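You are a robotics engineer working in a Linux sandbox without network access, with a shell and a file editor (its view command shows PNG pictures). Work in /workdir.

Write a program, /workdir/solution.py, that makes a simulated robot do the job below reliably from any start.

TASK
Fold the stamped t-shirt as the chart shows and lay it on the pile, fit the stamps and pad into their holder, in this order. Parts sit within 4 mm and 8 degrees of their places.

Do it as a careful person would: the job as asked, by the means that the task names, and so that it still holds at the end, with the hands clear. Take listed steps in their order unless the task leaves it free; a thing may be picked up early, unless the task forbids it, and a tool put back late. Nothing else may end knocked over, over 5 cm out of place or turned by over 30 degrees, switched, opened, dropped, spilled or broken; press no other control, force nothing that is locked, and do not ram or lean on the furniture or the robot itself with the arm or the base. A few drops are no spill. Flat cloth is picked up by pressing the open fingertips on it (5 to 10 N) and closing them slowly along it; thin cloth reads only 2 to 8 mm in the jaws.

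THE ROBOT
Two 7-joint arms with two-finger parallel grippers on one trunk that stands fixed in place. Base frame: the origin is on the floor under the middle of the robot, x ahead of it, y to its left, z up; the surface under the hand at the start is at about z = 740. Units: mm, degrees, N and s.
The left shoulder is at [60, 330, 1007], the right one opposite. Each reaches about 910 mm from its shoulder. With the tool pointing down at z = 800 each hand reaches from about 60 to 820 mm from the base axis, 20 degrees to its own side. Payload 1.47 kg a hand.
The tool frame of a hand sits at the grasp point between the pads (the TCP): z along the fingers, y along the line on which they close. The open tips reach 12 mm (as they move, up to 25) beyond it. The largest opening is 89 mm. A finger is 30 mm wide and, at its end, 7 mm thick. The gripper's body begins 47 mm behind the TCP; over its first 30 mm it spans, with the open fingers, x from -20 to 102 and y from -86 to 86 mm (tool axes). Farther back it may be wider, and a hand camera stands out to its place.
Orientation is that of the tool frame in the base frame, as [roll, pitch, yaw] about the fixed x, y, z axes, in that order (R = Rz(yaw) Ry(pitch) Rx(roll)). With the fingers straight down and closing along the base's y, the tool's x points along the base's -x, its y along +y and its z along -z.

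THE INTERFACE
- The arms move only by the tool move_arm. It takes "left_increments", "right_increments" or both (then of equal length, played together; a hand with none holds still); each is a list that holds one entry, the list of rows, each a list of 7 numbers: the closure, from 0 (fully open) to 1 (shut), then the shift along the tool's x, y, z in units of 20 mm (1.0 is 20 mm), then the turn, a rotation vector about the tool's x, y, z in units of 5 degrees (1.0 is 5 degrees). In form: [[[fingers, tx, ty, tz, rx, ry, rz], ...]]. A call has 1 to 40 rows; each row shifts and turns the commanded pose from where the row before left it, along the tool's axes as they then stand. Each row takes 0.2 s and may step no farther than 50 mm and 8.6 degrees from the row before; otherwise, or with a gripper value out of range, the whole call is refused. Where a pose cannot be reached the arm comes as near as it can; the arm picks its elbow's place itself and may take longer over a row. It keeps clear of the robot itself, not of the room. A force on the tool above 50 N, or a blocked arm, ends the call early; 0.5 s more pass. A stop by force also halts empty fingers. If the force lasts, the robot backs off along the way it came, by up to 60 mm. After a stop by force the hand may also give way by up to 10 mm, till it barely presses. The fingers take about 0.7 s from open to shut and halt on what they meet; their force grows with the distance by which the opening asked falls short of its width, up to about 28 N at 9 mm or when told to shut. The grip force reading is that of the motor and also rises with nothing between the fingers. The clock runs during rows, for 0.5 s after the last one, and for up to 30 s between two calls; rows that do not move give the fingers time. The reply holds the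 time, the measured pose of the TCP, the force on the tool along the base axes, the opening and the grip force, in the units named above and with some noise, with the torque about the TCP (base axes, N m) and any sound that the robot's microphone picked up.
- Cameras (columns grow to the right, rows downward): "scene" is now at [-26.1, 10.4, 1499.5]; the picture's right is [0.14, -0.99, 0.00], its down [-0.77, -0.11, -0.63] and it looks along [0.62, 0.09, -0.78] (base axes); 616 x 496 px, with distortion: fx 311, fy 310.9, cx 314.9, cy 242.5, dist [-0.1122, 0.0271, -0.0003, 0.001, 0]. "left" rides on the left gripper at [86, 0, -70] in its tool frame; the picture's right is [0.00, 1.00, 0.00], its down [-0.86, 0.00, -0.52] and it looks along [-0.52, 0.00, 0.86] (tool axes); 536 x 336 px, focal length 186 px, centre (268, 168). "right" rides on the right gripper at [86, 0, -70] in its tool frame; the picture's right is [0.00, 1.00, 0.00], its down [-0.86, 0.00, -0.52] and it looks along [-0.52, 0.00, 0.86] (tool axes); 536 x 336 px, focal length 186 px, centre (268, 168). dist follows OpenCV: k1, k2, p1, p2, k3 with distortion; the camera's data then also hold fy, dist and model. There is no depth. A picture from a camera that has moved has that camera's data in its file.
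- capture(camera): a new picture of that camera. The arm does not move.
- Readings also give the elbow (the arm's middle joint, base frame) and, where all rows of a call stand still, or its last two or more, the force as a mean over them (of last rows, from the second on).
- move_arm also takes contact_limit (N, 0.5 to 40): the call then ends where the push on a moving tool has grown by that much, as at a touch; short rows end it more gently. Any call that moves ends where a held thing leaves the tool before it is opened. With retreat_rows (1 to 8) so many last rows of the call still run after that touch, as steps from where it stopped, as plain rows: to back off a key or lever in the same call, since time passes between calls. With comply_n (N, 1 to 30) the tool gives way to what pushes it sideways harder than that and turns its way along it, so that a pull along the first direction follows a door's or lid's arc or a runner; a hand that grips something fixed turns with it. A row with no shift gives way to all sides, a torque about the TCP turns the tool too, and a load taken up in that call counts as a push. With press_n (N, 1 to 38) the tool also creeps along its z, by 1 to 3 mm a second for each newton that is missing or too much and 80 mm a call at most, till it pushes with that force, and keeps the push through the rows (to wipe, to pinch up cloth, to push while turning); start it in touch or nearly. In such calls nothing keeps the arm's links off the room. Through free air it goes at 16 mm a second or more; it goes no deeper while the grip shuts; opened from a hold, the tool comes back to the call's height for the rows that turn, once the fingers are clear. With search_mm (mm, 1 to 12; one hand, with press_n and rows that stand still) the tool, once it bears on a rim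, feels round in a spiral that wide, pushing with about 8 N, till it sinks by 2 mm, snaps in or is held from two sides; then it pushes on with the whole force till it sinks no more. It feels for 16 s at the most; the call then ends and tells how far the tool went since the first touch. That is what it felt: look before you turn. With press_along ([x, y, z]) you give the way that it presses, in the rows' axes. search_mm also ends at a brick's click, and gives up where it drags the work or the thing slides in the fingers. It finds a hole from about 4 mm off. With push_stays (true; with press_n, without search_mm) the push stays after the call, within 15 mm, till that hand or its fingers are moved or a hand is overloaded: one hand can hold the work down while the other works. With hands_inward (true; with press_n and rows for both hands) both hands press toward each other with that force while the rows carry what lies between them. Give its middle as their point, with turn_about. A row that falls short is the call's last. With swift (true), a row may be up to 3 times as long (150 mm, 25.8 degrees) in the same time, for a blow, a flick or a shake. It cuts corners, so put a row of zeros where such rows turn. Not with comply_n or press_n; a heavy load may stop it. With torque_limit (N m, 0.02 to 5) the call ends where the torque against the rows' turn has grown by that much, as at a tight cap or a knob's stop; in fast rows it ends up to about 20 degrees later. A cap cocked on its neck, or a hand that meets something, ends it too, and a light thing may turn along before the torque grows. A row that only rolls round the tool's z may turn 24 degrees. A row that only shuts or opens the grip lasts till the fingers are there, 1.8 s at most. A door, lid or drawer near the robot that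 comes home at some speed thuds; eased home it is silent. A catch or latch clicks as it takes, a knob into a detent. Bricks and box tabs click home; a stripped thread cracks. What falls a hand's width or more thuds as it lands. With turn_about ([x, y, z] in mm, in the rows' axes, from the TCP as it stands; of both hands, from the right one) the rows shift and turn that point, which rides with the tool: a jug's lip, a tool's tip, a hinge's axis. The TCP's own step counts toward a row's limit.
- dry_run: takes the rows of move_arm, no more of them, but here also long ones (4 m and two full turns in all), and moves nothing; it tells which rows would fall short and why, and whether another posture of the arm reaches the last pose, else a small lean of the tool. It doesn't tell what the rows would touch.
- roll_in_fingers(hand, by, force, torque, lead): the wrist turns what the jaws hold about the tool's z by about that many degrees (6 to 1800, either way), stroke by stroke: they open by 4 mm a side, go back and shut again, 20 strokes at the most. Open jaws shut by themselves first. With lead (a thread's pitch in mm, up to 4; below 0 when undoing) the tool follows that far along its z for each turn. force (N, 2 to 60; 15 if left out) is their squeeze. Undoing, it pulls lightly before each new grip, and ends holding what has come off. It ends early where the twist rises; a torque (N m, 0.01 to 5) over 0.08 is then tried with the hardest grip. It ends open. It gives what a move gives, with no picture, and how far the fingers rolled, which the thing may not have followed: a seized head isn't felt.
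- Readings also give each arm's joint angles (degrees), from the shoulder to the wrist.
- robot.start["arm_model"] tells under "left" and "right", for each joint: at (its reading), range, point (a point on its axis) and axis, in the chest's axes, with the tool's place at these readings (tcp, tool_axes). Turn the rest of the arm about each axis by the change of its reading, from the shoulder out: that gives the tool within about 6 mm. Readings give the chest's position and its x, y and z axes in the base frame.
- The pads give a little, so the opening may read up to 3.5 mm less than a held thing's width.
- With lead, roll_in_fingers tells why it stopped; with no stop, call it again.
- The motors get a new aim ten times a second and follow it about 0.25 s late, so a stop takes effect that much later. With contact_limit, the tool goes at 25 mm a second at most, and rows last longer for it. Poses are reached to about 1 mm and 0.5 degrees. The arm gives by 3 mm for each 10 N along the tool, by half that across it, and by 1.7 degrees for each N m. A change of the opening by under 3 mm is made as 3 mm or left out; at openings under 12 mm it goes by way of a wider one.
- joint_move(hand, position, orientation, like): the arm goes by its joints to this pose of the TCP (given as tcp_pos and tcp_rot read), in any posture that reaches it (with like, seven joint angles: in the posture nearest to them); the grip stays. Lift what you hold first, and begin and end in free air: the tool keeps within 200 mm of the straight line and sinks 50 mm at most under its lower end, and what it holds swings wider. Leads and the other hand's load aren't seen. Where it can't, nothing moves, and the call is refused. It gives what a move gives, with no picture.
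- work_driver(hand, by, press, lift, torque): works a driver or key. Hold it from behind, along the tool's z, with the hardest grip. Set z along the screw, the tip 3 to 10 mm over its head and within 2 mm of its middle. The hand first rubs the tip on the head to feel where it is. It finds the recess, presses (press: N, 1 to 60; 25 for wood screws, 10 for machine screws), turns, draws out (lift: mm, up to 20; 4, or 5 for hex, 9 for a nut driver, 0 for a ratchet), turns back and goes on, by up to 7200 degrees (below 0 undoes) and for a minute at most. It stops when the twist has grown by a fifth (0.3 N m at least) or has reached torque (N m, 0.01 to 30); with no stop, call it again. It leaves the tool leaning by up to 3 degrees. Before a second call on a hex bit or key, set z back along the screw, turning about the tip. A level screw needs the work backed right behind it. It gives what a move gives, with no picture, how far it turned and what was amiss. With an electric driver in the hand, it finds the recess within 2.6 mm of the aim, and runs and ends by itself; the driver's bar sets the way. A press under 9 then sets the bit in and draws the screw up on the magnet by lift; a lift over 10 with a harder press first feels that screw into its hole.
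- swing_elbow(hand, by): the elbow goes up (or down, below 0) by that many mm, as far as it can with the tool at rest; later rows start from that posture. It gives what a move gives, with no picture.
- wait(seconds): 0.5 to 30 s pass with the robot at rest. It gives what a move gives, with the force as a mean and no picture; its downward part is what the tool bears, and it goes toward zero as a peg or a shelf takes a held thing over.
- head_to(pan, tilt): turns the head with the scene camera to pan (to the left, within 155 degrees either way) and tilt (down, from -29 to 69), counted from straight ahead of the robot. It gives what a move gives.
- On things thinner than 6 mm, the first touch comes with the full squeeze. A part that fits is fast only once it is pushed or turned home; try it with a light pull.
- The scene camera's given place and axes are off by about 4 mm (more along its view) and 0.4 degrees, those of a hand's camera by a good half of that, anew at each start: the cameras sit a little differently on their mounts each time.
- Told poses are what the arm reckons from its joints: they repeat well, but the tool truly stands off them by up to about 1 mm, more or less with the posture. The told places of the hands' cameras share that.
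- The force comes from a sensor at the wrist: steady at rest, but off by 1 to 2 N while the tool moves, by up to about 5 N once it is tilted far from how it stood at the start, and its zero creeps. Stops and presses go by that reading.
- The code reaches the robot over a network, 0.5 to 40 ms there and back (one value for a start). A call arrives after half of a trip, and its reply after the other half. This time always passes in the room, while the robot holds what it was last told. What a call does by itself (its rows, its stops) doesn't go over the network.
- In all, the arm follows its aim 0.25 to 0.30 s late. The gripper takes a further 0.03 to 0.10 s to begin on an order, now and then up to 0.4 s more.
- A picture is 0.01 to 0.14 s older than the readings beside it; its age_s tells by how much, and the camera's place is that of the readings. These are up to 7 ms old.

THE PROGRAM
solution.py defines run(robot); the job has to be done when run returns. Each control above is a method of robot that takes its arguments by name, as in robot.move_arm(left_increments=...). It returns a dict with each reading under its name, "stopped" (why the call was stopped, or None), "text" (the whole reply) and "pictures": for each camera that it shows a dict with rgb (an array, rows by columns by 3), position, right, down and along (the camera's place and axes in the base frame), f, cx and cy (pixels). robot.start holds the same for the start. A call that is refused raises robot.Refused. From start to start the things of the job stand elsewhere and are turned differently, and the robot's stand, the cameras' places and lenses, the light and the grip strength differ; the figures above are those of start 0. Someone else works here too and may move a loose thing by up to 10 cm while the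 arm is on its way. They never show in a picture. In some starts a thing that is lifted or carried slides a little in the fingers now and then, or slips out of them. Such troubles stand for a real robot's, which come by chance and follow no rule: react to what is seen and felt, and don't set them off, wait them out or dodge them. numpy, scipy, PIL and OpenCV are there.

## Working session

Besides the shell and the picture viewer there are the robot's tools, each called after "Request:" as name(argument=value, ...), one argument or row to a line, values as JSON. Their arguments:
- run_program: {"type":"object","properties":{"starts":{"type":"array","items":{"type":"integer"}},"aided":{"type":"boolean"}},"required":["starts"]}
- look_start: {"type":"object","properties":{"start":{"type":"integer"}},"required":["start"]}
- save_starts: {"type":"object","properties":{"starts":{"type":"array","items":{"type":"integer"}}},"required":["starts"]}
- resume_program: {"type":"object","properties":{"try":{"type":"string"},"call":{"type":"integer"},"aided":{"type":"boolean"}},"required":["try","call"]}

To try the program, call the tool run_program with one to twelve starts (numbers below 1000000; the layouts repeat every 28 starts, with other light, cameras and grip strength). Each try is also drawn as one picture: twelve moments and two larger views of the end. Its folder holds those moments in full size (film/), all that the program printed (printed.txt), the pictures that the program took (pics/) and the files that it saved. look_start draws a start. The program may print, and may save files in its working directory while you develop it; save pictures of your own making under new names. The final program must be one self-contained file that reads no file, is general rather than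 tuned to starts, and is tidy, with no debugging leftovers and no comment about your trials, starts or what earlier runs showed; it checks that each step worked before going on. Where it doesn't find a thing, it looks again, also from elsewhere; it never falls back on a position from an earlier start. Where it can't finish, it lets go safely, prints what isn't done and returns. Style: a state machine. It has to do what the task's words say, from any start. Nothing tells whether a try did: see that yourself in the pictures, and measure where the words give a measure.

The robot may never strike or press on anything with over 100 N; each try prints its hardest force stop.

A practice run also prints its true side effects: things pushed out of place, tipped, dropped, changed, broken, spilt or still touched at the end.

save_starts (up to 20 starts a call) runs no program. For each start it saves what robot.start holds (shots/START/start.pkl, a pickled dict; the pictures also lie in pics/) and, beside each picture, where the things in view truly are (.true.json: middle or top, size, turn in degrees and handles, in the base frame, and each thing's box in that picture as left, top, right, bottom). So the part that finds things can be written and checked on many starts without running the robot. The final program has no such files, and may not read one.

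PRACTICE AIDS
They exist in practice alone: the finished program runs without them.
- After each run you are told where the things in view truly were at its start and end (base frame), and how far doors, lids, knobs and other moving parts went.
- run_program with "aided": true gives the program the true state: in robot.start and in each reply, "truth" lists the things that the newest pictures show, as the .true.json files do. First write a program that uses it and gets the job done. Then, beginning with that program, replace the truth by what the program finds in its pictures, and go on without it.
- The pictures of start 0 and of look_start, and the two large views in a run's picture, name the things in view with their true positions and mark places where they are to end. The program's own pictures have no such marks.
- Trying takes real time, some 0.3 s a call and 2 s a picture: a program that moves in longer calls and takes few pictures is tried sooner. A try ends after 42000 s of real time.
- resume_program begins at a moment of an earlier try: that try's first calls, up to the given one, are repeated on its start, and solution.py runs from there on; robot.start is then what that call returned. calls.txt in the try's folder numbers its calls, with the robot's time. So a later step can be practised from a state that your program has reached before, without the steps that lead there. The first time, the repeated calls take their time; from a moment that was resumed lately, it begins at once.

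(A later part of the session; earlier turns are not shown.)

```bash
cd /workdir && cat src/e_cloth.py src/f_scene.py
```

```text
# ---------------------------------------------------------------- seeing the shirt

@dataclass(frozen=True)
class Tip:
    """A corner of the cloth's outline. Its bulk is 0.5 on a straight edge and less the more it juts out."""
    point: np.ndarray
    way: np.ndarray
    bulk: float

    def inset(self, by):
        return self.point - by * self.way


class Cloth:
    """The shirt as the head sees it, taken to lie at one height."""

    def __init__(self, view, grid, z, allowed):
        top = TopView(view, grid, z)
        self.grid = grid
        self.mask = largest(top.cloth & allowed)
        if grid.area(self.mask) < 8000:
            raise Trouble('the shirt is not in sight')
        self.mask = grid.depth(self.mask) > max(0.8 * view.pixel_size(raised(self.middle, z)), grid.cell)
        self.soft = grid.blur(self.mask, 4)
        self.printed = grid.area(top.print_map() * self.mask)

    @property
    def points(self):
        return self.grid.xy[self.mask]

    @property
    def middle(self):
        return self.points.mean(axis=0)

    @property
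    def outline(self):
        contour = max(cv2.findContours(np.uint8(self.mask), cv2.RETR_EXTERNAL, cv2.CHAIN_APPROX_NONE)[0], key=len)
        return self.grid.xy[contour[:, 0, 1], contour[:, 0, 0]]

    def covers(self, xy):
        return self.grid.read(self.soft, xy)

    def tips(self):
        outline, points, tips = self.outline, self.points, []
        bulks = self.grid.read(self.grid.blur(self.mask, 20), outline)
        while bulks.min() < 0.42:
            point = outline[bulks.argmin()]
            body = points[np.linalg.norm(points - point, axis=1) < 50].mean(axis=0)
            tips.append(Tip(point, unit(point - body), bulks.min()))
            bulks[np.linalg.norm(outline - point, axis=1) < 45] = 1
        return tips

    def match(self, points, normals, guess, span, turn):
        """Lays edges onto the outline. Gives their frame and the share of them that was found."""
        for blur in (14, 4):
            soft = self.grid.blur(self.mask, blur)

            def scores(frame, shifts):
                inner, outer = (self.grid.read(soft, frame.at(points + side * normals) + shifts[:, None])
                                for side in (-2.5 * blur, 2.5 * blur))
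                return (inner - outer).mean(axis=1)

            guess, score = search(scores, guess, span, turn, max(blur, span / 6), 150)
            span, turn = 12, 4
        return guess, score

    def hem(self, guess=None):
        """The shirt's frame, with its origin in the middle of the hem, if the hem and both sides lie open."""
        corners = rectangle(220, HEM_WIDTH) + [110, 0]
        points, normals = edge_samples(corners, 20)
        points, normals = points[normals[:, 0] < 0.5], normals[normals[:, 0] < 0.5]
        guesses = [guess] if guess else [
            Frame((one.point + other.point) / 2, bearing(one.point - other.point) - 90)
            for one, other in itertools.permutations(self.tips(), 2) if 260 < length(one.point - other.point) < 340]
        guesses = [frame for frame in guesses if self.covers(frame.at([(60, 0), (160, 0)])).min() > 0.5]
        frame, score = max((self.match(points, normals, frame, 24, 9) for frame in guesses),
                           key=lambda result: result[1], default=(None, 0))
        return frame if score > 0.72 else None

    def edges(self, frame, places):
        """Where the cloth ends to the left and to the right of a frame's axis, at these places along it."""
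        along, across = frame.local(self.points).T
        rows = [across[np.abs(along - place) < 6] for place in places]
        if min(len(row) for row in rows) == 0:
            raise Trouble('the shirt does not lie as it was laid')
        return np.array([(row.max(), row.min()) for row in rows]).T

    def ends(self, frame, half):
        """Where the cloth begins and ends along a frame's axis, within this distance of it."""
        far, near = self.edges(frame.shifted((0, 0), -90), np.linspace(-half, half, 7))
        return np.median(near), np.median(far)

    def centred(self, frame, places):
        """The frame, laid onto the cloth's middle line as it runs at these places along it."""
        slope, offset = np.polyfit(places, self.edges(frame, places).mean(axis=0), 1)
        return frame.shifted((0, offset), math.degrees(math.atan(slope)))

    def packet(self, guess):
        """The frame of a folded shirt near a guess, and its length and width."""
        places = np.linspace(-85, 75, 9)
        frame = self.centred(self.match(*edge_samples(PILE.outline, 12), guess, 45, 12)[0], places)
        (left, right), (near, far) = self.edges(frame, places), self.ends(frame, 65)
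        return frame.shifted(((near + far) / 2, 0)), np.array([far - near, np.median(left - right)])

    def corner(self, frame, way, depth, among=True):
        """The point, in a frame, that lies farthest along a way while it is this deep inside the cloth."""
        local = frame.local(self.grid.xy[(self.grid.depth(self.mask) >= depth) & among])
        return local[(local @ way).argmax()] if len(local) else None

    def outside(self, outline, margin):
        """The area of cloth that sticks out beyond an outline."""
        return self.grid.area(self.mask & ~self.grid.fill(outline, margin))

    def missing(self, outline):
        """The area within an outline that the cloth leaves bare."""
        return self.grid.area(self.grid.fill(outline) & ~self.mask)


# ---------------------------------------------------------------- where everything is

ZONE_HALF = 275.0


class Scene:
    """Finds the things of the job and keeps track of them."""

    def __init__(self, arms, eyes):
        self.arms, self.eyes = arms, eyes
        self.table = self.lane = self.heap = self.holder = self.pile = self.cover = None
        self.parts, self.fitted, self.homes = {}, set(), {}
        self.clues = {}

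    # -- looking

    def overview(self, y):
        self.arms.rest(*HANDS)
        return self.eyes.look_toward(np.array([500.0, y]))

    def close_view(self, target, distance, roll=None, hand=None):
        """A picture from the nearer hand, with its wrist rolled about as given or as it is."""
        hand = hand or min(HANDS, key=lambda hand: length(target - SHOULDER[hand]))
        roll = roll or np.clip(twist(hand, self.arms.pose(hand)), 90, 270)
        for farther, turn in itertools.product((0, 60, 160), (0, -30, 30, -60, 60, -90, 90)):
            pose = looking(hand, target, distance + farther, azimuth(hand, target) + roll + turn)
            if self.table.allows(hand, pose):
                self.arms.rest(OTHER[hand])
                self.arms.travel({hand: pose})
                return self.eyes.look(hand)
        raise Trouble('a place could not be looked at')

    def table_grid(self, cell):
        front, left = self.table.front, self.table.left
        return Grid((front - 80, left - TABLE_WIDTH), (front + 640, left + 460), cell)

    # -- the first survey

    def survey(self):
        for y in (-80, -300, 100):
            view = self.overview(y)
            self.table = find_table(view)
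            if self.table:
                self.arms.clearance = self.table.chart_gap
                self.arms.resting[RIGHT][1] = max(self.table.left - TABLE_WIDTH + 165, -730)
                view = self.overview(y)
                self.table = find_table(view) or self.table
                self.holder = find_holder(view, self.table_grid(4.0))
            if self.holder:
                break
        else:
            raise Trouble('the table with the chart and the holder was not found')
        self.survey_pile(view)
        self.holder = self.true_camera(self.holder, view)
        self.lane = self.best_lane()
        self.heap = self.shirt(self.eyes.renewed(view), TABLE + 10).outline[::4]
        self.find_parts(self.eyes.renewed(view))

    def best_lane(self):
        """The y along which the shirt is spread: clear of the pile, and farther left where that gives it more room."""
        table = self.table
        least = max(-60 if 280 < table.front < 375 else 0, self.pile.outline[:, 1].max() + ZONE_HALF + 10)
        return min(np.minimum(least + np.arange(0, 70, 10), table.left - 235),
                   key=lambda lane: lane + 4 * max(table.front + SHIRT_LENGTH - table.room_for_shirt(lane), 0))

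    def survey_pile(self, overview):
        from_head = rough = find_pile(overview, self.table_grid(4.0))
        for y in (self.table.left - 1080, self.table.left - 880):
            spot = np.array([self.table.front + 230, y])
            rough = rough or find_pile(self.close_view(raised(spot, TABLE), 430, 180), Grid.around(spot, 330, 3.0))
        if not rough:
            raise Trouble('the pile was not found')
        sightings = [(overview, from_head)] if from_head else []
        for roll in (90, 270):
            view = self.close_view(rough.top, 330, roll, RIGHT)
            rough = find_pile(view, Grid.around(rough.frame.origin, 200, 2.0))
            if not rough:
                raise Trouble('the pile was lost from sight')
            sightings.append((view, rough))
        agreeing = [(view, seen) for view, seen in sightings if length(seen.top - rough.top) < 30]
        self.pile = self.eyes.calibrate(agreeing, 0.5)

    def true_camera(self, item, overview=None, hand=None):
        """Looks at a thing from two opposite sides, which shows how the hand's camera sits on its mount."""
        sightings = [(overview, item)] if overview else []
        for roll in (270, 90):
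            view = self.close_view(item.top, 245 if item.shape is HOLDER else 175, roll, hand)
            item, score = fit(view, item, 22, 4)
            if score < 0.3:
                raise Trouble(f'the {item.shape.name} was lost from sight')
            sightings.append((view, item))
        self.eyes.trued.add(view.camera)
        return self.eyes.calibrate(sightings, 1.5)

    # -- finding what is missing

    def lose(self, shape, xy):
        """Notes that the holder or a part is not where it should be, and where to look for it first."""
        self.clues[shape] = xy
        self.parts.pop(shape, None)
        self.fitted.discard(shape)

    def find_lost(self):
        if HOLDER in self.clues:
            self.find_holder()
        if len(self.parts) < len(PARTS):
            self.find_parts()

    def find_holder(self):
        clue = self.clues[HOLDER]
        rough = (find_holder(self.close_view(raised(clue, TABLE), 380), Grid.around(clue, 250, 3.0), self.fitted)
                 or find_holder(self.overview(clue[1]), self.table_grid(4.0), self.fitted))
        if not rough:
            raise Trouble('the holder was not found')
        self.clues[HOLDER] = rough.frame.origin
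        self.sight_holder(rough)
        del self.clues[HOLDER]

    def small_things(self, overview):
        """Where something small stands on the table, on the holder's side of the pile."""
        grid = self.table_grid(3.0)
        top = TopView(overview, grid, TABLE + 14)
        ahead, aside = np.moveaxis(self.table.chart.local(grid.xy), -1, 0)
        inside = (grid.depth(grid.fill(self.table.outline)) > 12) & (grid.xy[..., 1] > self.home(self.pile).top[1] + 150)
        inside &= (ahead < -20) | (np.abs(aside) > self.table.chart_width / 2 + 30)
        things = inside & top.seen & ~top.green & ~grid.grown(top.cloth & ~top.wood, 6)
        things &= ~grid.fill(overview.silhouette(self.holder, top.z), 10)
        things &= ~grid.grown(grid.depth(things) > 42, 55)
        return sorted(spots_of(grid, things, 8), key=lambda spot: length(spot - self.holder.frame.origin))

    def labels_about(self, xy):
        return labels_near(self.close_view(raised(xy, TABLE + 26), 280), xy, TABLE, 200)

    def likely_spots(self, overview):
        """Places to look for parts: near where they were lost, where the head sees something, then everywhere."""
        for shape in [shape for shape in PARTS if shape in self.clues]:
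            yield from self.labels_about(self.clues.pop(shape))
        yield from self.small_things(overview or self.overview(self.holder.top[1]))
        yield from self.labels_about(self.holder.frame.origin)
        for y, ahead in itertools.product((150, 420, 690, -150), (90, 260, 420)):
            with contextlib.suppress(Trouble):
                yield from self.labels_about(np.array([self.table.front + ahead, self.table.left - y]))

    def find_parts(self, overview=None):
        for spot in self.likely_spots(overview):
            if self.unknown(spot):
                view = self.close_view(raised(spot, TABLE + 26), 170)
                for label in labels_near(view, spot, TABLE, 45)[:1]:
                    item = self.unknown(label) and self.name_part(view, label)
                    from_head, score = fit(overview, item, 8, 0) if item and overview else (None, 0)
                    if score > 0.3:
                        self.eyes.calibrate([(overview, from_head), (view, item)], 0.6)
            if len(self.parts) == len(PARTS):
                break

    def unknown(self, xy):
        return all(length(xy - item.frame.origin) > 22 for item in self.parts.values())

    def name_part(self, view, label):
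        """Tells which part bears a label and notes it; None if it is no part."""
        on_holder, foot = view.carry_to(label, TABLE + 26, self.holder.top[2] + 22), TABLE
        if gap_to(self.holder.outline, [on_holder]) < 0:
            label, foot = on_holder, self.holder.top[2] - 4
        fits = identify(view, label, [shape for shape in PARTS if shape not in self.fitted], foot)
        item, score = max(fits, key=lambda result: result[1] + 0.02 * (result[0].shape not in self.parts))
        return self.update(item) if is_part(item, score) else None

    # -- keeping track

    def sight_holder(self, guess):
        view = self.close_view(guess.top, 245)
        holder, score = fit(view, guess, 18, 6, self.fitted)
        if score < 0.3:
            self.lose(HOLDER, guess.frame.origin)
            raise Trouble('the holder is not where it was')
        self.update(holder)
        return view

    def check_wells(self):
        """Finds the holder anew and checks that the fitted parts are still in their wells."""
        view = self.sight_holder(self.holder)
        labels = labels_near(view, self.holder.frame.origin, self.holder.top[2] - WELL_DEPTH, 110)
        for shape in list(self.fitted):
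            place = self.well(shape).frame.origin
            if all(length(label - place) > 9 for label in labels):
                self.lose(shape, place)
                raise Trouble(f'the {shape.name} is not in its well')

    def sight_pile(self):
        """Finds the pile near its last place, by its print or by that of the shirt that lies on it."""
        view = self.close_view(self.pile.top, 340, hand=RIGHT)
        grid = Grid.around(self.pile.frame.origin, 240, 2.0)
        seen = find_pile(view, grid, STACK_HEIGHT if self.cover else PILE.height)
        if seen:
            self.pile = replace(seen, frame=seen.frame.shifted(*self.cover)) if self.cover else seen
        elif self.cover:
            raise Trouble('the pile is not where it was')
        else:
            self.survey_pile(self.overview(self.pile.top[1]))
        return self.pile

    def home(self, item):
        """Where the holder or the pile stood before the robot moved it."""
        return self.homes.get(item.shape, item)

    def well(self, shape):
        """A part as it sits in its well."""
        return Item(shape, self.holder.frame.shifted(shape.well), self.holder.top[2] - WELL_DEPTH)

    def update(self, item):
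        if item.shape is HOLDER:
            self.holder = item
            self.parts.update({shape: self.well(shape) for shape in self.fitted})
        else:
            self.parts = {shape: other for shape, other in self.parts.items()
                          if shape in self.fitted or length(other.frame.origin - item.frame.origin) > 22}
            self.parts[item.shape] = item
        return item

    def obstacles(self, item):
        """The outlines of the rigid things that the fingers must miss when they hold this one."""
        others = [other.outline for other in self.parts.values() if other.shape is not item.shape]
        return others + ([self.holder.outline] if item.shape is not HOLDER and item.foot == TABLE else [])

    def relief(self, item):
        """How high the things stand that a carried thing has to pass over, on the room's grid."""
        known = ROOM.fill(self.table.outline, 70) | self.table.spare
        things = [(other.outline, other.top[2] - TABLE) for other in (self.holder, *self.parts.values())
                  if other.shape is not item.shape]
        things += [(outline, 75) for outline in (self.pile.outline, self.heap) if outline is not None]
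        return np.max([45 * ~known] + [height * ROOM.fill(outline, 10) for outline, height in things], axis=0)

    def in_zone(self, xy):
        return (xy[..., 1] < self.lane + ZONE_HALF) & (xy[..., 0] < self.table.front + 500)

    def shirt(self, view, z, grid=None):
        """The shirt on the table, apart from the pile."""
        grid = grid or self.table_grid(2.5)
        pile = grid.fill(view.silhouette(self.pile, z), 16)
        return Cloth(view, grid, z, self.table.bare(grid) & ~pile)
```

```bash
cd /workdir && cat src/g_carry.py src/g_pile.py
```

```text
# ---------------------------------------------------------------- carrying rigid things

GRIP_HEIGHT, RIM_HEIGHT = 11.0, 9.3
CARRY_HEIGHT = 9.0
NUDGES = [radius * heading(angle) for radius, first in ((1.6, 0), (2.6, 45), (3.6, 0)) for angle in range(first, 360, 90)]
FINGER_FOOT = np.array([(x, y) for x in (-15, 0, 15) for y in (0, 11)])


@dataclass(frozen=True)
class Hold:
    """How a hand holds a thing: the closing line in the thing's frame, and the lean about that line."""
    hand: str
    closing: float
    width: float
    middle: tuple
    lean: float

    def pose(self, item, opening=None):
        yaw = item.frame.angle + self.closing - 90
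        height = item.foot + (RIM_HEIGHT if item.shape is HOLDER else GRIP_HEIGHT)
        height += 15 * abs(math.sin(math.radians(self.lean)))
        tips = Pose(raised(item.frame.at(self.middle), height), yaw, self.lean * heading(yaw), opening)
        return replace(tips, point=tips.at((0, 0, tips_short(self.width))))

    def fingers(self, item):
        frame = item.frame.shifted(self.middle, self.closing - 90)
        return frame.at(np.vstack([(FINGER_FOOT + [0, self.width / 2]) * [1, side] for side in (1, -1)]))


class Carrier:
    """Picks up stamps, pad and holder and sets them down."""

    def __init__(self, arms, eyes, scene):
        self.arms, self.eyes, self.scene = arms, eyes, scene

    def cost(self, hold, item):
        pose = hold.pose(item)
        if not self.scene.table.allows(hold.hand, pose):
            return math.inf
        fingers = hold.fingers(item)
        gap = min((gap_to(outline, fingers) for outline in self.scene.obstacles(item)), default=20)
        if gap < 0.5:
            return math.inf
        gap = gap if self.scene.heap is None else min(gap, gap_to(self.scene.heap, fingers))
        return 2 * max(12 - gap, 0) + 0.4 * abs(hold.lean) + 0.1 * max(240 - span(hold.hand, pose.point), 0)

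    def plan(self, item, goal, period):
        """The best hold for bringing a thing to a goal that may be turned by steps of a period, or None."""
        goals = [replace(goal, frame=goal.frame.shifted((0, 0), turn)) for turn in range(0, 360, period)]
        best = (math.inf, None)
        for lean, hand, (closing, width, middle), flip in itertools.product(
                (0, -8, 8, -16, 16, -24), HANDS, item.shape.grips, (0, 180)):
            hold = Hold(hand, closing + flip, width, middle, lean)
            cost = self.cost(hold, item) if 0.8 * abs(lean) < best[0] else math.inf
            for turned in goals if cost < best[0] else ():
                roll = abs(twist(hand, hold.pose(item)) - twist(hand, hold.pose(turned)))
                total = cost + self.cost(hold, turned) + 0.01 * roll
                if total < best[0]:
                    best = (total, (hold, turned))
        return best[1]

    def free_places(self, item, barred=np.False_):
        """Free places for a thing, on the green table before the one beside it, and the nearest first."""
        scene = self.scene
        green = ROOM.depth(ROOM.fill(scene.table.outline)) > 8
        free = (green & scene.table.bare(ROOM) | scene.table.spare) & ~barred
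        taken = scene.obstacles(replace(item, foot=TABLE)) + [scene.pile.outline]
        taken += [] if scene.heap is None else [scene.heap]
        for outline in taken + ([] if item.shape is HOLDER else [scene.home(scene.holder).outline]):
            free &= ~ROOM.fill(outline, 28)
        depth, spots = ROOM.depth(free), ROOM.xy[::4, ::4].reshape(-1, 2)
        places = []
        for angle in (0, 90) if item.shape is HOLDER else (item.frame.angle,):
            rim = Frame(np.zeros(2), angle).at(np.vstack([edge_samples(item.shape.outline, 20)[0], item.shape.outline]))
            places += [Item(item.shape, Frame(spot, angle))
                       for spot in spots[ROOM.read(depth, spots[:, None] + rim).min(axis=1) > 4]]
        return sorted(places, key=lambda place: length(place.top - item.top) + 400 * (place.top[1] > scene.table.left))

    def carry_to_any(self, item, places):
        """Carries a thing to the first of some places for which there is a hold. Tells whether there was one."""
        for place in places[::3][:30]:
            plan = self.plan(item, place, 180 if item.shape is HOLDER else 90)
            if plan:
                self.carry(item, *plan)
                return True
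        return False

    def set_aside(self, item, barred):
        """Carries a thing out of a barred area, if it can to a place from which one hand can bring it where it belongs."""
        home = self.scene.home(self.scene.holder).frame.shifted(item.shape.well or (0, 0))
        places = self.free_places(item, barred)
        for ends, reach in (((item.frame, home), 725), ((item.frame, home), 770), ((item.frame,), 770)):
            hands = [hand for hand in HANDS if all(span(hand, end.origin) < 770 for end in ends)]
            if self.carry_to_any(item, [place for place in places if any(span(hand, place.top) < reach for hand in hands)]):
                return
        self.relay(item)

    def relay(self, item):
        """Carries a thing to a place where either hand can take it anew."""
        if not self.carry_to_any(item, [place for place in self.free_places(item) if length(place.top - item.top) > 100
                                        and all(span(hand, place.top) < 700 for hand in HANDS)]):
            raise Trouble(f'there is no free place for the {item.shape.name}')

    def bring(self, item, goal):
        """Carries a thing to its goal, or else to a place from which it can be brought there."""
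        plan = self.plan(item, goal, item.shape.period)
        if plan:
            self.carry(item, *plan)
        else:
            self.relay(item)

    @staticmethod
    def hover(hold, item, opening=None):
        """The pose from which the hand's camera sees a thing or a well."""
        pose = hold.pose(item, opening)
        return replace(pose, point=pose.at((-45, 0, -150 if item.shape is HOLDER else -60)))

    def sight(self, hand, item):
        """Finds a thing in the hand's picture, about where it was."""
        view, scene = self.eyes.look(hand), self.scene
        if item.shape is HOLDER:
            seen, score = fit(view, item, 14, 5)
            if score > 0.3:
                return scene.update(seen)
        for label in labels_near(view, item.frame.origin, item.foot, 20)[:1] if item.shape is not HOLDER else ():
            seen, score = identify(view, label, [shape for shape in PARTS if shape not in scene.fitted], item.foot)[0]
            if is_part(seen, score + 0.1 * (seen.shape is item.shape)) and scene.update(seen).shape is item.shape:
                turn = wrap(seen.frame.angle - item.frame.angle, item.shape.period) * (item.shape is not ROUND)
                return scene.update(replace(seen, frame=Frame(seen.frame.origin, item.frame.angle + turn)))
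        scene.lose(item.shape, item.frame.origin)
        raise Trouble(f'the {item.shape.name} is not where it was')

    def approach(self, hold, item, opening):
        arms, hand = self.arms, hold.hand
        arms.rest(OTHER[hand])
        if hand not in self.eyes.trued and item.foot == TABLE:
            with contextlib.suppress(Trouble):
                self.scene.true_camera(item, hand=hand)
        arms.travel({hand: self.hover(hold, item, opening)})
        seen = self.sight(hand, item)
        if not seen.frame.near(item.frame, 15, 15):
            raise Trouble(f'the {item.shape.name} has been moved')
        return seen

    def check_grip(self, hold, item):
        if not -4.5 < self.arms.opening(hold.hand) - hold.width < 2.5:
            raise Trouble(f'the {item.shape.name} is not squarely in the fingers')

    def carry(self, item, hold, goal):
        arms, scene, hand = self.arms, self.scene, hold.hand
        opening = min(hold.width + (13 if item.shape is HOLDER else 18), FULL_OPENING)
        item = self.approach(hold, item, opening)
        if item.shape is HOLDER:
            scene.homes.setdefault(HOLDER, item)
        try:
            pose = hold.pose(item, opening)
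            arms.move({hand: [pose.lifted(45), pose.lifted(22), pose.lifted(22)]})
            arms.move({hand: [pose]}, contact_limit=8)
            arms.grip(hand, 0)
            self.check_grip(hold, item)
            self.skim(hold, item, hold.pose(goal), 45 if goal.foot > TABLE else 0)
            down = self.insert(hold, goal) if goal.foot > TABLE else self.lower(hand, hold.pose(goal), CARRY_HEIGHT) < 2.5
            arms.grip(hand, min(hold.width + 8, FULL_OPENING))
            arms.lift_off(hand, 35)
        except Trouble:
            scene.lose(item.shape, arms.pose(hand).point[:2])
            raise
        if goal.foot > TABLE and down:
            scene.fitted.add(item.shape)
            scene.update(scene.well(item.shape))
        else:
            arms.move({hand: [self.hover(hold, goal, FULL_OPENING)]})
            self.sight(hand, goal if goal.foot == TABLE else replace(goal, foot=goal.foot + WELL_DEPTH / 2))

    def skim(self, hold, item, goal, short=0):
        """Carries a thing to above a goal, or so far short of it that the camera sees the goal.

        The thing stays just clear of the table and of what stands on it, so that it cannot fall far.
        """
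        hand, relief, held = hold.hand, self.scene.relief(item), hold.pose(item)
        level = held.point[2] - item.foot + TABLE
        hull = cv2.convexHull(np.float32(np.vstack([item.outline, hold.fingers(item)])))[:, 0]
        hull = Frame(held.point[:2], held.yaw).local(hull)
        corners = self.arms.way_to(hand, goal.moved(raised(short * heading(goal.yaw), level - goal.point[2])), level)[:-1]
        poses = corners[:1]
        for last, following in zip(corners, corners[1:]):
            count = 1 + int(max(length(following.point - last.point) / 28, abs(following.yaw - last.yaw) / 7))
            poses += [Arms.between(hand, last, following, (k + 1) / count, True) for k in range(count)]
        heights = [relief[ROOM.fill(Frame(pose.point[:2], pose.yaw).at(hull))].max() for pose in poses]
        self.arms.move({hand: [Pose(raised(pose.point[:2], level + height + CARRY_HEIGHT), pose.yaw, hold.lean * heading(pose.yaw))
                               for pose, height in zip(poses, ndimage.maximum_filter1d(heights, 3))]}, step=36)
        self.check_grip(hold, item)

    def lower(self, hand, pose, start):
        """Lowers the held thing from a height until it stands. Tells by how much the hand stayed above the pose."""
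        self.arms.move({hand: [pose.lifted(start)] * 2}, step=20)
        self.arms.follow({hand: [pose.lifted(-5)]}, step=4, contact_limit=3.5)
        if self.arms.opening(hand) < 15:
            raise Trouble('the held thing slipped out')
        return self.arms.pose(hand).point[2] - pose.point[2]

    def insert(self, hold, goal):
        """Lowers the held part into its well, feeling round for it if need be. Tells whether it surely went down."""
        scene, hand = self.scene, hold.hand
        holder, score = fit(self.eyes.look(hand), scene.holder, 4, 2, scene.fitted, 0.2)
        if score > 0.3:
            turn = goal.frame.angle - scene.holder.frame.angle
            goal = replace(goal, frame=scene.update(holder).frame.shifted(goal.shape.well, turn))
        pose = hold.pose(goal)
        self.skim(hold, goal, pose)
        first = self.lower(hand, pose, WELL_DEPTH + 12)
        if first < 2.5:
            return True
        for nudge in NUDGES:
            self.arms.move({hand: [self.arms.pose(hand).lifted(2.5)]})
            short = self.lower(hand, pose.moved(pose.axes[:, :2] @ nudge * [1, 1, 0]), first + 2.5)
            if short < max(first - 6, 2.5):
                return short < 2.5
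        self.lower(hand, pose, first + 2.5)
        return False

    def feel_seat(self, item):
        """Touches a part that lies on the holder, to learn how high it stands. Tells whether it is in its well."""
        arms, well = self.arms, self.scene.well(item.shape)
        hand = min(HANDS, key=lambda hand: length(item.top - SHOULDER[hand]))
        arms.rest(OTHER[hand])
        arms.travel({hand: Pose(item.top + [0, 0, 18], azimuth(hand, item.top) + 180, opening=0)})
        touched = arms.touch_down(hand, 32, 3)
        foot = arms.pose(hand).point[2] - item.shape.height
        arms.move({hand: [arms.pose(hand).lifted(30), arms.pose(hand).lifted(40, opening=FULL_OPENING)]}, step=15)
        if not touched:
            self.scene.lose(item.shape, item.frame.origin)
            raise Trouble(f'the {item.shape.name} is not where it was')
        self.scene.update(replace(item, foot=foot))
        return foot < well.foot + 2.5 and length(item.frame.origin - well.frame.origin) < 6


# ---------------------------------------------------------------- sliding the pile

CURVE = 0.09


@dataclass(frozen=True)
class Pusher:
    """Open fingers against a side of the pile, leaning clear of what lies on it.

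    The side is the angle of its normal in the pile's frame. A flip of 180 has the camera over the pile.
    """
    hand: str
    side: float
    flip: float
    lean: float

    def pose(self, pile, gap=0.0):
        face, half = pile.shifted((0, 0), self.side), abs(PILE.outline[0] @ heading(self.side))
        spot = raised(face.at((half + 13.5 + gap, 0)), TABLE + 5 + 0.2 * self.lean)
        tips = Pose(spot, face.angle + 180 + self.flip, -self.lean * face.u, FULL_OPENING)
        return replace(tips, point=tips.at((0, 0, tips_short(FULL_OPENING))))


def course(pile, goal, side):
    """The frames through which a push from one side takes the pile toward a goal, curving by CURVE degrees a mm at most."""
    face = goal.shifted((0, 0), side)
    distance, aside = face.local(pile.origin)
    first = wrap(pile.angle - goal.angle)
    turn = np.clip(-first, -CURVE * distance, CURVE * distance)
    spare = CURVE * distance - abs(turn)
    bulge = np.clip(6 * (bearing((distance, aside)) - first - turn / 2), -spare, spare)
    shares = np.linspace(0, 1, 2 + int(distance / 22))
    angles = first + shares * (turn + bulge * (1 - shares))
    drifts = np.append(0, np.cumsum(np.tan(np.radians(angles[1:] + angles[:-1]) / 2))) * distance * shares[1]
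    return [Frame(face.at((distance * (1 - share), aside - drift)), goal.angle + angle)
            for share, drift, angle in zip(shares, drifts, angles)]


class Slider:
    """Draws the bare pile by its top, and pushes it by its sides once the shirt lies on it."""

    def __init__(self, arms, scene):
        self.arms, self.scene = arms, scene
        self.failed = []

    def drawing(self, goal):
        """The poses that draw the pile to a goal, turning it on the near part of the table and as far as the wrist can."""
        start, plans = self.scene.pile.frame, []
        shortest, way = wrap(goal.angle - start.angle), goal.origin - start.origin
        middle = start.origin + way * ([0.9, 0.25] if way[0] < 0 else [0.2, 0.4])
        turned = goal.origin - unit(goal.origin - middle) * min(50, 0.3 * length(way))
        points = raised([start.origin, middle, turned, goal.origin], TABLE + PILE.height - tips_short(FULL_OPENING))
        for turn, share, roll in itertools.product(
                (shortest, shortest - math.copysign(360, shortest)), (1, 0.5, 0), range(15, 350, 15)):
            yaws = azimuth(RIGHT, start.origin) + roll + share * (turn + np.clip(turn, -6, 6)) * np.array([0, 0, 1, 1])
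            if all(12 < yaw - azimuth(RIGHT, point) < 348 for point, yaw in zip(points, yaws)):
                poses = [squarely(RIGHT, Pose(point, yaw, opening=FULL_OPENING)) for point, yaw in zip(points, yaws)]
                if all(self.scene.table.allows(RIGHT, pose) and pose.lean @ heading(pose.yaw) < 20 for pose in poses):
                    cost = 3 * abs(wrap(shortest - share * turn)) + abs(share * turn) + 0.05 * abs(roll - 180)
                    plans.append((cost + sum(length(pose.lean) for pose in poses), poses))
        if not plans:
            raise Trouble('the pile is out of reach')
        return min(plans, key=lambda plan: plan[0])[1]

    def draw(self, goal):
        """Presses the open fingers on the pile and draws it toward a goal."""
        arms, scene = self.arms, self.scene
        poses = self.drawing(goal)
        scene.homes.setdefault(PILE, scene.pile)
        arms.rest(LEFT)
        arms.travel({RIGHT: poses[0].lifted(14)})
        if not arms.touch_down(RIGHT, 26, 4):
            raise Trouble('the fingers missed the pile')
        sunk = arms.pose(RIGHT).point[2] - poses[0].point[2]
        arms.follow({RIGHT: [pose.lifted(sunk) for pose in [poses[0]] * 3 + poses + [poses[-1]]]},
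                    step=18, turn=6, press_n=8)
        reached = arms.pose(RIGHT)
        scene.pile = Item(PILE, Frame(reached.point[:2], scene.pile.frame.angle + reached.yaw - poses[0].yaw))
        arms.lift_off(RIGHT, 60)

    def pusher(self, hand, side, frames):
        """The pusher that can follow one side of the pile through these frames, or None."""
        for lean, flip in itertools.product((12, 25), (0, 180)):
            pusher = Pusher(hand, side, flip, lean)
            if any(pusher == other and frames[0].near(frame, 30, 12) for other, frame in self.failed):
                continue
            poses = [pusher.pose(frames[0], 30), pusher.pose(frames[-1], 30), *map(pusher.pose, frames[2::3])]
            if (all(self.scene.table.allows(hand, pose) for pose in poses)
                    and np.ptp([twist(hand, pose) for pose in poses]) < 200):
                return pusher
        return None

    def stays_clear(self, frames):
        """Whether the pile stays well on the table, off the chart and off what was set aside."""
        table = self.scene.table
        gaps = [table.chart_gap(raised(frame.at(edge_samples(PILE.outline, 40)[0]), TABLE)) for frame in frames]
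        return (min(gaps) >= min(gaps[0], 32) and frames[-1].origin[1] < self.scene.lane + 40
                and all(frame.origin[0] > table.front + 70 for frame in frames[1:]))

    @staticmethod
    def strokes(pile, home):
        """What might be done next: the side that each hand takes, and the frames that the pile goes through."""
        wanted = wrap(home.angle - pile.angle)
        for side in range(0, 360, 90):
            facing = (pile.angle + side) % 360
            for turn in {np.clip(facing + turn, 42, 162) - facing for turn in (wanted, wanted - 20, wanted + 20, -70, -45, 45, 70)}:
                if 42 < facing < 162 and abs(turn) > 12:
                    yield ({LEFT: side, RIGHT: side + 180},
                           [pile.shifted((0, 0), step) for step in np.linspace(0, turn, 2 + int(abs(turn) / 6))])
            for share, turn in ((1, 0), (0.75, 0), (0.5, 0), (1, -12), (1, 12)):
                if abs(wanted + turn) < 30 and home.shifted((0, 0), side + turn).local(pile.origin)[0] > 8:
                    frames = course(pile, home.shifted((0, 0), turn), side)
                    yield {RIGHT: side}, frames[:1 + math.ceil(share * (len(frames) - 1))]
            for distance in (50, 110, 180):
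                yield {RIGHT: side}, course(pile, pile.shifted(-distance * heading(side)), side)

    def next_stroke(self, home):
        """The first stroke of the shortest series that brings the pile home, or None if none is worth making."""
        def misfit(frame):
            """How badly the pile is placed, and about how many strokes would mend that."""
            off, turn = length(frame.origin - home.origin), abs(wrap(frame.angle - home.angle))
            worth = math.hypot(off, 1.8 * turn) / 12
            return (100 + turn, 2.5 + turn / 45) if turn > 28 else (worth, min(worth, 1 + worth / 25))

        order, seen = itertools.count(), set()
        queue, best = [(0, next(order), 0, None, {}, [self.scene.pile.frame])], (math.inf, None)
        while queue and len(seen) < 120 and queue[0][0] < best[0]:
            _, _, count, first, sides, frames = heapq.heappop(queue)
            pile = frames[-1]
            key = (*np.round(pile.origin / 12), round(pile.angle % 360 / 6))
            if key in seen or sides and not self.stays_clear(frames):
                continue
            pushers = {hand: self.pusher(hand, side, frames) for hand, side in sides.items()}
            if all(pushers.values()):
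                seen.add(key)
                first = first or pushers and (pushers, frames)
                best = min(best, (count + misfit(pile)[0], first), key=lambda result: result[0])
                for sides, frames in self.strokes(pile, home):
                    heapq.heappush(queue, (count + 1 + misfit(frames[-1])[1], next(order), count + 1, first, sides, frames))
        return best[1]

    def shove(self, pushers, frames):
        """Sets the fingers down beside the pile, takes it through these frames and lifts them off."""
        arms, first, last = self.arms, frames[0], frames[-1]
        arms.rest(*(hand for hand in HANDS if hand not in pushers))
        try:
            arms.travel({hand: pusher.pose(first, 30).lifted(70) for hand, pusher in pushers.items()}, TABLE + 150)
            arms.move({hand: [pusher.pose(first, 30)] for hand, pusher in pushers.items()}, step=25)
            self.scene.pile = Item(PILE, last)
            arms.move({hand: [pusher.pose(first, gap) for gap in (20, 10, 4)] + [pusher.pose(frame) for frame in frames]
                       + [pusher.pose(last, gap) for gap in (0, 15, 30)] + [pusher.pose(last, 30).lifted(70)]
                       for hand, pusher in pushers.items()}, step=25)
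        except Trouble:
            self.failed += [(pusher, first) for pusher in pushers.values()]
            raise
```

```bash
cd /workdir && cat src/h_fold.py src/i_job.py
```

```text
# ---------------------------------------------------------------- handling the shirt

PINCH_DEPTH = 20.0
ALL_LAYERS = 5.0
SLEEVE_SPAN = 415.0
ACROSS = {hand: 90.0 * SIDE[hand] for hand in HANDS}
EDGE_HOLD, EDGE_LEAN = 62.0, 9.0
SWING = ((94, 465), (47, 462), (0, 452), (35, 420), (58, 378), (88, 341))


def fold_line(along):
    """How far from the middle the sides are folded. The hem is made narrower, to lie hidden in the folded shirt."""
    return 82 + 0.028 * along


@dataclass(frozen=True)
class Pinch:
    """One finger stays on a point while the other sweeps up to it from a way. With no way, both close on it."""
    point: np.ndarray
    yaw: float
    way: np.ndarray = field(default_factory=lambda: np.zeros(2))
    opening: float = 40.0
    lean: np.ndarray = field(default_factory=lambda: np.zeros(2))

    def pose(self, hand, height, share=1.0):
        opening = self.opening * share
        point = raised(self.point + self.way * max(opening, 4) / 2, TABLE + height - tips_short(self.opening))
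        return squarely(hand, Pose(point, self.yaw, self.lean, opening))

    def turned_over(self, way, radius, height, steps):
        """The poses that turn the pinched flap over, about a line that lies this far along a way."""
        return [Pose(raised(self.point + way * radius * (1 - math.cos(angle)),
                            TABLE + 4 + 0.8 * radius * math.sin(angle) + height * angle / math.pi), self.yaw, self.lean)
                for angle in np.linspace(0, math.pi, steps + 1)[1:]]


class Folder:
    """Spreads the shirt in the lane, folds it and lays it on the pile."""

    def __init__(self, arms, eyes, scene):
        self.arms, self.eyes, self.scene = arms, eyes, scene
        self.hem = self.packet = None

    @property
    def room(self):
        return self.scene.table.room_for_shirt(self.scene.lane)

    def look(self, height=5):
        return self.scene.shirt(self.scene.overview(self.scene.lane), TABLE + height)

    def look_closely(self, xy, height, half):
        view = self.scene.close_view(raised(xy, TABLE + height), 2 * half, hand=RIGHT)
        return self.scene.shirt(view, TABLE + height, Grid.around(xy, half, 2.0))

    def pinch(self, pinches, height=10, force=7):
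        """Pinches the cloth. Gives the pinches at the points that the fingers truly hold."""
        arms = self.arms
        nearest = min(pinch.point[0] for pinch in pinches.values())
        arms.rest(*(hand for hand in HANDS if hand not in pinches and arms.asked[hand] > 0))
        arms.travel({hand: pinch.pose(hand, height + 60 + 0.2 * (pinch.point[0] - nearest))
                     for hand, pinch in pinches.items()})
        arms.move({hand: [pinch.pose(hand, height)] for hand, pinch in pinches.items()})
        arms.move({hand: [pinch.pose(hand, height, share) for share in (1, 1, 1, 1, 0.8, 0.6, 0.4, 0.2, 0, 0)]
                   for hand, pinch in pinches.items()}, press_n=force)
        if min(arms.opening(hand) for hand in pinches) < 1.2:
            raise Trouble('a pinch missed the cloth')
        return {hand: replace(pinch, point=arms.pose(hand).point[:2]) for hand, pinch in pinches.items()}

    def release(self, hands, way, opening=30):
        """Opens so that the finger over the trailing cloth stays still, and draws the hands off slowly."""
        ways = {hand: [self.arms.pose(hand).moved(raised(way * opening * share / 2, 0), opening=opening * share)
                       for share in (0.4, 0.7, 1, 1)] for hand in hands}
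        self.arms.move({hand: way + [replace(way[-1], point=way[-1].at((0, 0, -50)))] for hand, way in ways.items()},
                       step=17)

    def abreast(self, half, places, step=40):
        """Takes both hands, side by side over the lane, through places (x, height)."""
        self.arms.move({hand: [Pose(np.array([x, self.scene.lane + SIDE[hand] * half, TABLE + height]), ACROSS[hand])
                               for x, height in places] for hand in HANDS}, step=step)

    def pinch_sleeve(self):
        """Takes the end that juts out of the heap with the right hand."""
        rough = max(self.look(30).tips(), key=lambda tip: tip.point @ heading(-40))
        tips = self.look_closely(rough.inset(20), 25, 130).tips()
        tip = min(tips, key=lambda tip: length(tip.point - rough.point), default=rough)
        if length(tip.point - rough.point) > 45:
            raise Trouble('the shirt has been moved')
        pinches = [Pinch(tip.inset(22), bearing(tip.way) + 25 + turn, opening=45)
                   for turn in (0, 180, -20, 160, 20, 200, -45, 135, 45, 225, 90, 270)]
        pinches = [pinch for pinch in pinches if self.scene.table.allows(RIGHT, pinch.pose(RIGHT, 0))]
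        if not pinches:
            raise Trouble('the sleeve is out of reach')
        self.pinch({RIGHT: pinches[0]}, height=14)
        self.scene.heap = None

    def trail(self):
        """Hangs the shirt from the right hand and trails it over the table. Gives the tip that trails last."""
        x, lane, start = self.scene.table.front + 170, self.scene.lane, self.arms.pose(RIGHT)
        self.arms.move({RIGHT: [start.moved([-20, 0, 130]), Pose(np.array([x, lane + 100, TABLE + 470]), -70)]})
        self.arms.move({RIGHT: [Pose(np.array([x, lane - 180, TABLE + 250]), -90)]}, step=35)
        tips = self.scene.shirt(self.eyes.look_toward(np.array([500.0, lane])), TABLE + 8).tips()
        return max(tips, key=lambda tip: tip.point @ heading(85), default=None)

    def open_out(self):
        """Hangs the shirt between both hands by its sleeves and lays it down."""
        self.pinch_sleeve()
        tip = self.trail()
        if not tip:
            raise Trouble('the second sleeve was not found')
        self.pinch({LEFT: Pinch(tip.inset(12), ACROSS[LEFT], opening=45)})
        end = min(self.room - 100, self.scene.table.front + 390)
        start = max(end - 390, 280)
        self.arms.move({LEFT: [self.arms.pose(LEFT).lifted(130)], RIGHT: [self.arms.pose(RIGHT).lifted(30)]})
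        self.abreast(SLEEVE_SPAN / 2, [(start + 20, 406), (start, 336), (end, 16)])
        self.release(HANDS, heading(0))

    @property
    def hidden(self):
        """How much of the shirt hangs over the table's edge, or nearly so."""
        return max(self.scene.table.front + 5 - self.hem.origin[0], 0)

    def on_table(self, cloth):
        return cloth.grid.xy[..., 0] > self.scene.table.front + 14

    def find_hem(self, cloth):
        """Finds the hem, and tells whether it lies as it was laid. One that hangs over the edge is not judged by sight."""
        laid = self.hem and cloth.hem(self.hem.shifted((0.7 * self.hidden, 0)))
        if laid and self.hidden > 15:
            laid = laid.shifted((self.hem.origin[0] - laid.origin[0], 0))
        self.hem = laid or cloth.hem()
        return bool(laid)

    def hem_pinch(self, cloth, side):
        near = (self.hem.local(cloth.grid.xy)[..., 0] < 90 + self.hidden) & self.on_table(cloth)
        return self.hem.at(cloth.corner(self.hem, (-1, side), PINCH_DEPTH, near) + [5, 0])

    def flatten(self, cloth):
        """Hangs the shirt from the corners of its hem, swings its collar out ahead and lays it along the lane."""
        hem, front, half = self.hem, self.scene.table.front, HEM_WIDTH / 2 - PINCH_DEPTH
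        held = self.pinch({hand: Pinch(self.hem_pinch(cloth, SIDE[hand]), hem.angle + ACROSS[hand], -hem.u) for hand in HANDS})
        tail = max(np.mean([hem.local(pinch.point)[0] for pinch in held.values()]) - 30, 0)
        far = min(self.room - 15, 800, front + 442)
        self.abreast(half, [(front + 170, 160), (far - 140, 380 - tail), (far - 140, 465 - tail)])
        self.arms.call('wait', seconds=1.0)
        self.abreast(half, [(far - back, height - tail) for back, height in SWING]
                     + [(far - 412 + tail, 20), (far - 425 + tail, 12)], step=49.5)
        self.release(HANDS, heading(180))
        self.hem = Frame(np.array([far - 437, self.scene.lane]))

    def uncovered(self, cloth, width):
        """The area that the shirt leaves bare where its body should lie."""
        start = self.hidden + 15
        return cloth.missing(self.hem.shifted(((start + 380) / 2, 0)).at(rectangle(380 - start, width)))

    def lies_flat(self, cloth, slack):
        """Whether the whole body lies open along the lane."""
        return (self.uncovered(cloth, HEM_WIDTH - 40) < 100 * slack and cloth.ends(self.hem, 65)[1] > SHIRT_LENGTH - slack
                and abs(self.hem.angle) < 15 and abs(self.hem.origin[1] - self.scene.lane) < 50)

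    def fold_side(self, cloth, hand):
        """Folds in what lies beyond the fold line on one hand's side. Tells whether there was anything."""
        hem, side, pinches = self.hem, SIDE[hand], {}
        along, across = np.moveaxis(hem.local(cloth.grid.xy), -1, 0)
        beyond = (side * across > fold_line(along) + 4) & self.on_table(cloth)
        for name, among, toward in ((hand, along > 240, 0.5), (OTHER[hand], along < 120 + self.hidden / 2, -1)):
            corner = cloth.corner(hem, (toward, side), PINCH_DEPTH, beyond & among)
            if corner is not None:
                point = hem.at(corner + [0, -5 * side])
                ahead = side * max(side * hem.angle, side * azimuth(hand, point) + 10)
                pinches[name] = Pinch(point, ahead if name == hand else hem.angle + 180, side * hem.v)
        if pinches:
            ways = {}
            for name, pinch in self.pinch(pinches).items():
                along, across = hem.local(pinch.point)
                ways[name] = pinch.turned_over(-pinch.way, side * across - fold_line(along), 10, 8)
            self.arms.move(ways)
            self.release(pinches, -side * hem.v)
        return bool(pinches)

    @staticmethod
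    def edge_pinches(frame, opening):
        """Both hands side by side on the near edge of the folded shirt, with their cameras turned outward."""
        return {hand: Pinch(frame.at((22, EDGE_HOLD * SIDE[hand])), frame.angle - ACROSS[hand], -frame.u, opening,
                            -EDGE_LEAN * SIDE[hand] * frame.v) for hand in HANDS}

    def fold_hem(self, cloth):
        """Brings the hem of the strip up to the collar."""
        strip = cloth.centred(self.hem, (self.hidden + 25, self.hidden + 50, 340, 370))
        near, far = cloth.ends(strip, 55)
        near = near if self.hidden < 15 else 0
        pinches = self.pinch(self.edge_pinches(strip.shifted((max(near, self.hidden - 15), 0)), 40), height=15)
        radius = (near + far) / 2 - 11 - np.mean([strip.local(pinch.point)[0] for pinch in pinches.values()])
        self.arms.move({hand: pinch.turned_over(strip.u, radius, 18, 12) for hand, pinch in pinches.items()}, step=40)
        self.release(HANDS, strip.u)
        self.packet = strip.shifted((far - 108, 0))

    def stack(self, packet_length):
        """Lifts the folded shirt by its fold and lays it the other side up on the pile."""
        spine, pile = self.packet.shifted((-packet_length / 2, 0)), self.scene.pile.frame
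        pinches = self.pinch(self.edge_pinches(spine.shifted((14, 0)), 62), height=22, force=8)
        if min(self.arms.opening(hand) for hand in HANDS) < ALL_LAYERS:
            self.release(HANDS, -spine.u, 44)
            pinches = self.pinch(self.edge_pinches(spine.shifted((22, 0)), 70), height=22, force=10)
        asides = {hand: spine.local(pinch.point)[1] for hand, pinch in pinches.items()}

        def sweep(frame, places, step):
            self.arms.move({hand: [Pose(raised(frame.at((along, asides[hand])), TABLE + height),
                                        frame.angle - ACROSS[hand], -EDGE_LEAN * SIDE[hand] * frame.v)
                                   for along, height in places] for hand in HANDS}, step=step)

        edge, hang = Frame(pile.at((packet_length / 2, 0)), pile.angle + 180), PILE.height + packet_length
        sweep(spine, [(30, 60), (30, hang + 4)], 30)
        sweep(edge, [(-45, hang + 20), (-45, hang - 25)], 30)
        sweep(edge, [(60, hang - 65), (150, PILE.height + 70), (packet_length - 22, PILE.height + 14)], 25)
        self.release(HANDS, edge.u, 44)


# ---------------------------------------------------------------- the job

class State(Enum):
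    SURVEY = 'find the things of the job'
    CLEAR = 'clear the work zone'
    OPEN_OUT = 'open the shirt out'
    FLATTEN = 'spread the shirt face down'
    FOLD_SIDES = 'fold the sides and sleeves in'
    FOLD_HEM = 'fold the hem up to the collar'
    FETCH_PILE = 'draw the pile up'
    STACK = 'lay the shirt on the pile'
    INSPECT = 'check the shirt on the pile'
    RETURN_PILE = 'put the pile back'
    RETURN_HOLDER = 'put the holder back'
    FIT = 'fit the stamps and the pad'
    FEEL = 'check that stamps and pad sit in their wells'
    DONE = 'nothing'


# How often a state may be entered, and where to go on from it after that.
LIMITS = {
    State.SURVEY: (3, State.DONE),
    State.CLEAR: (18, State.RETURN_HOLDER),
    State.OPEN_OUT: (4, State.RETURN_HOLDER),
    State.FLATTEN: (8, State.RETURN_HOLDER),
    State.FOLD_SIDES: (10, State.RETURN_HOLDER),
    State.FOLD_HEM: (4, State.RETURN_HOLDER),
    State.FETCH_PILE: (6, State.RETURN_PILE),
    State.STACK: (3, State.RETURN_PILE),
    State.INSPECT: (4, State.RETURN_PILE),
    State.RETURN_PILE: (14, State.RETURN_HOLDER),
    State.RETURN_HOLDER: (8, State.FIT),
    State.FIT: (24, State.DONE),
    State.FEEL: (4, State.DONE),
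}


class Job:
    """The state machine. Each state looks first, does one step if one is needed and names the next state."""

    def __init__(self, robot):
        self.arms = Arms(robot)
        self.eyes = Eyes(self.arms)
        self.scene = Scene(self.arms, self.eyes)
        self.carrier = Carrier(self.arms, self.eyes, self.scene)
        self.slider = Slider(self.arms, self.scene)
        self.folder = Folder(self.arms, self.eyes, self.scene)
        self.visits = dict.fromkeys(State, 0)
        self.undone = []
        self.tries = dict.fromkeys((HOLDER, *PARTS), 0)

    def run(self, state=State.SURVEY):
        while state is not State.DONE:
            self.visits[state] += 1
            limit, following = LIMITS[state]
            if self.visits[state] > limit:
                self.undone.append(state.value)
                state = following
                continue
            try:
                self.arms.rest(*(hand for hand in HANDS if self.arms.askew(hand) > 80))
                state = getattr(self, state.name.lower())()
            except Trouble as trouble:
                print(f'Trying to {state.value}: {trouble}')
                self.arms.let_go()
        self.arms.rest(*HANDS)
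        print('Not done: ' + ', '.join(self.undone) if self.undone else 'Done.')

    def survey(self):
        self.scene.survey()
        return State.CLEAR

    def next_of(self, things):
        """The thing that was tried least often, so that one that fails does not hold up the others."""
        item = min(things, key=lambda item: self.tries[item.shape])
        self.tries[item.shape] += 1
        return item

    def clear(self):
        scene = self.scene
        scene.find_lost()
        things = [item for item in (scene.holder, *scene.parts.values()) if scene.in_zone(item.outline).any()]
        if not things:
            return State.OPEN_OUT
        self.carrier.set_aside(self.next_of(things), ROOM.grown(scene.in_zone(ROOM.xy), 8))
        return State.CLEAR

    def open_out(self):
        self.folder.hem = None
        self.folder.open_out()
        return State.FLATTEN

    def flatten(self):
        folder = self.folder
        cloth = folder.look()
        laid = folder.find_hem(cloth)
        if not folder.hem or abs(wrap(folder.hem.angle)) > 50:
            return State.OPEN_OUT
        if laid and folder.lies_flat(cloth, slack=10 + 9 * self.visits[State.FLATTEN]):
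            folder.hem = cloth.centred(folder.hem, np.linspace(folder.hidden + 40, 220, 8))
            return State.FOLD_SIDES
        folder.flatten(cloth)
        return State.FLATTEN

    def fold_sides(self):
        folder = self.folder
        cloth = folder.look()
        if folder.uncovered(cloth, 120) > 2500:
            return State.FLATTEN
        for hand in HANDS:
            if folder.fold_side(cloth, hand):
                return State.FOLD_SIDES
        return State.FOLD_HEM

    def fold_hem(self):
        self.folder.fold_hem(self.folder.look())
        return State.FETCH_PILE

    def fetch_pile(self):
        scene = self.scene
        station = Frame(np.array([max(scene.table.front + 115, 440), self.folder.packet.origin[1] - 215]), 180)
        if scene.sight_pile().frame.near(station, 35, 12):
            return State.STACK
        self.slider.draw(station)
        return State.FETCH_PILE

    def stack(self):
        folder = self.folder
        folder.packet, size = folder.look_closely(folder.packet.origin, 20, 175).packet(folder.packet)
        folder.stack(size[0])
        return State.INSPECT

    def inspect(self):
        scene = self.scene
        view = scene.close_view(scene.pile.top, 340, hand=RIGHT)
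        seen = find_pile(view, Grid.around(scene.pile.frame.origin, 200, 2.0), STACK_HEIGHT)
        if seen:
            scene.cover = (seen.frame.local(scene.pile.frame.origin), scene.pile.frame.angle - seen.frame.angle)
        return State.RETURN_PILE

    def return_pile(self):
        scene = self.scene
        if PILE not in scene.homes:
            return State.RETURN_HOLDER
        pile, home = scene.sight_pile().frame, scene.homes[PILE].frame
        if scene.cover and (stroke := self.slider.next_stroke(home)):
            self.slider.shove(*stroke)
        elif not scene.cover and not pile.near(home, 22, 14):
            self.slider.draw(home)
        else:
            return State.RETURN_HOLDER
        return State.RETURN_PILE

    def return_holder(self):
        self.scene.find_lost()
        holder = self.scene.holder
        if holder.frame.near(self.scene.home(holder).frame, 15, 8):
            return State.FIT
        self.carrier.bring(holder, self.scene.home(holder))
        return State.RETURN_HOLDER

    def fit(self):
        scene = self.scene
        scene.find_lost()
        scene.check_wells()
        loose = [item for shape, item in scene.parts.items() if shape not in scene.fitted]
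        if not loose:
            return State.FEEL if len(scene.fitted) == len(PARTS) else State.FIT
        item = self.next_of(loose)
        if item.foot > TABLE and self.carrier.feel_seat(item):
            scene.fitted.add(item.shape)
        else:
            self.carrier.bring(scene.parts[item.shape], scene.well(item.shape))
        return State.FIT

    def feel(self):
        scene = self.scene
        scene.fitted = {shape for shape in PARTS if self.carrier.feel_seat(scene.well(shape))}
        return State.DONE if len(scene.fitted) == len(PARTS) else State.FIT


def run(robot):
    Job(robot).run()
```

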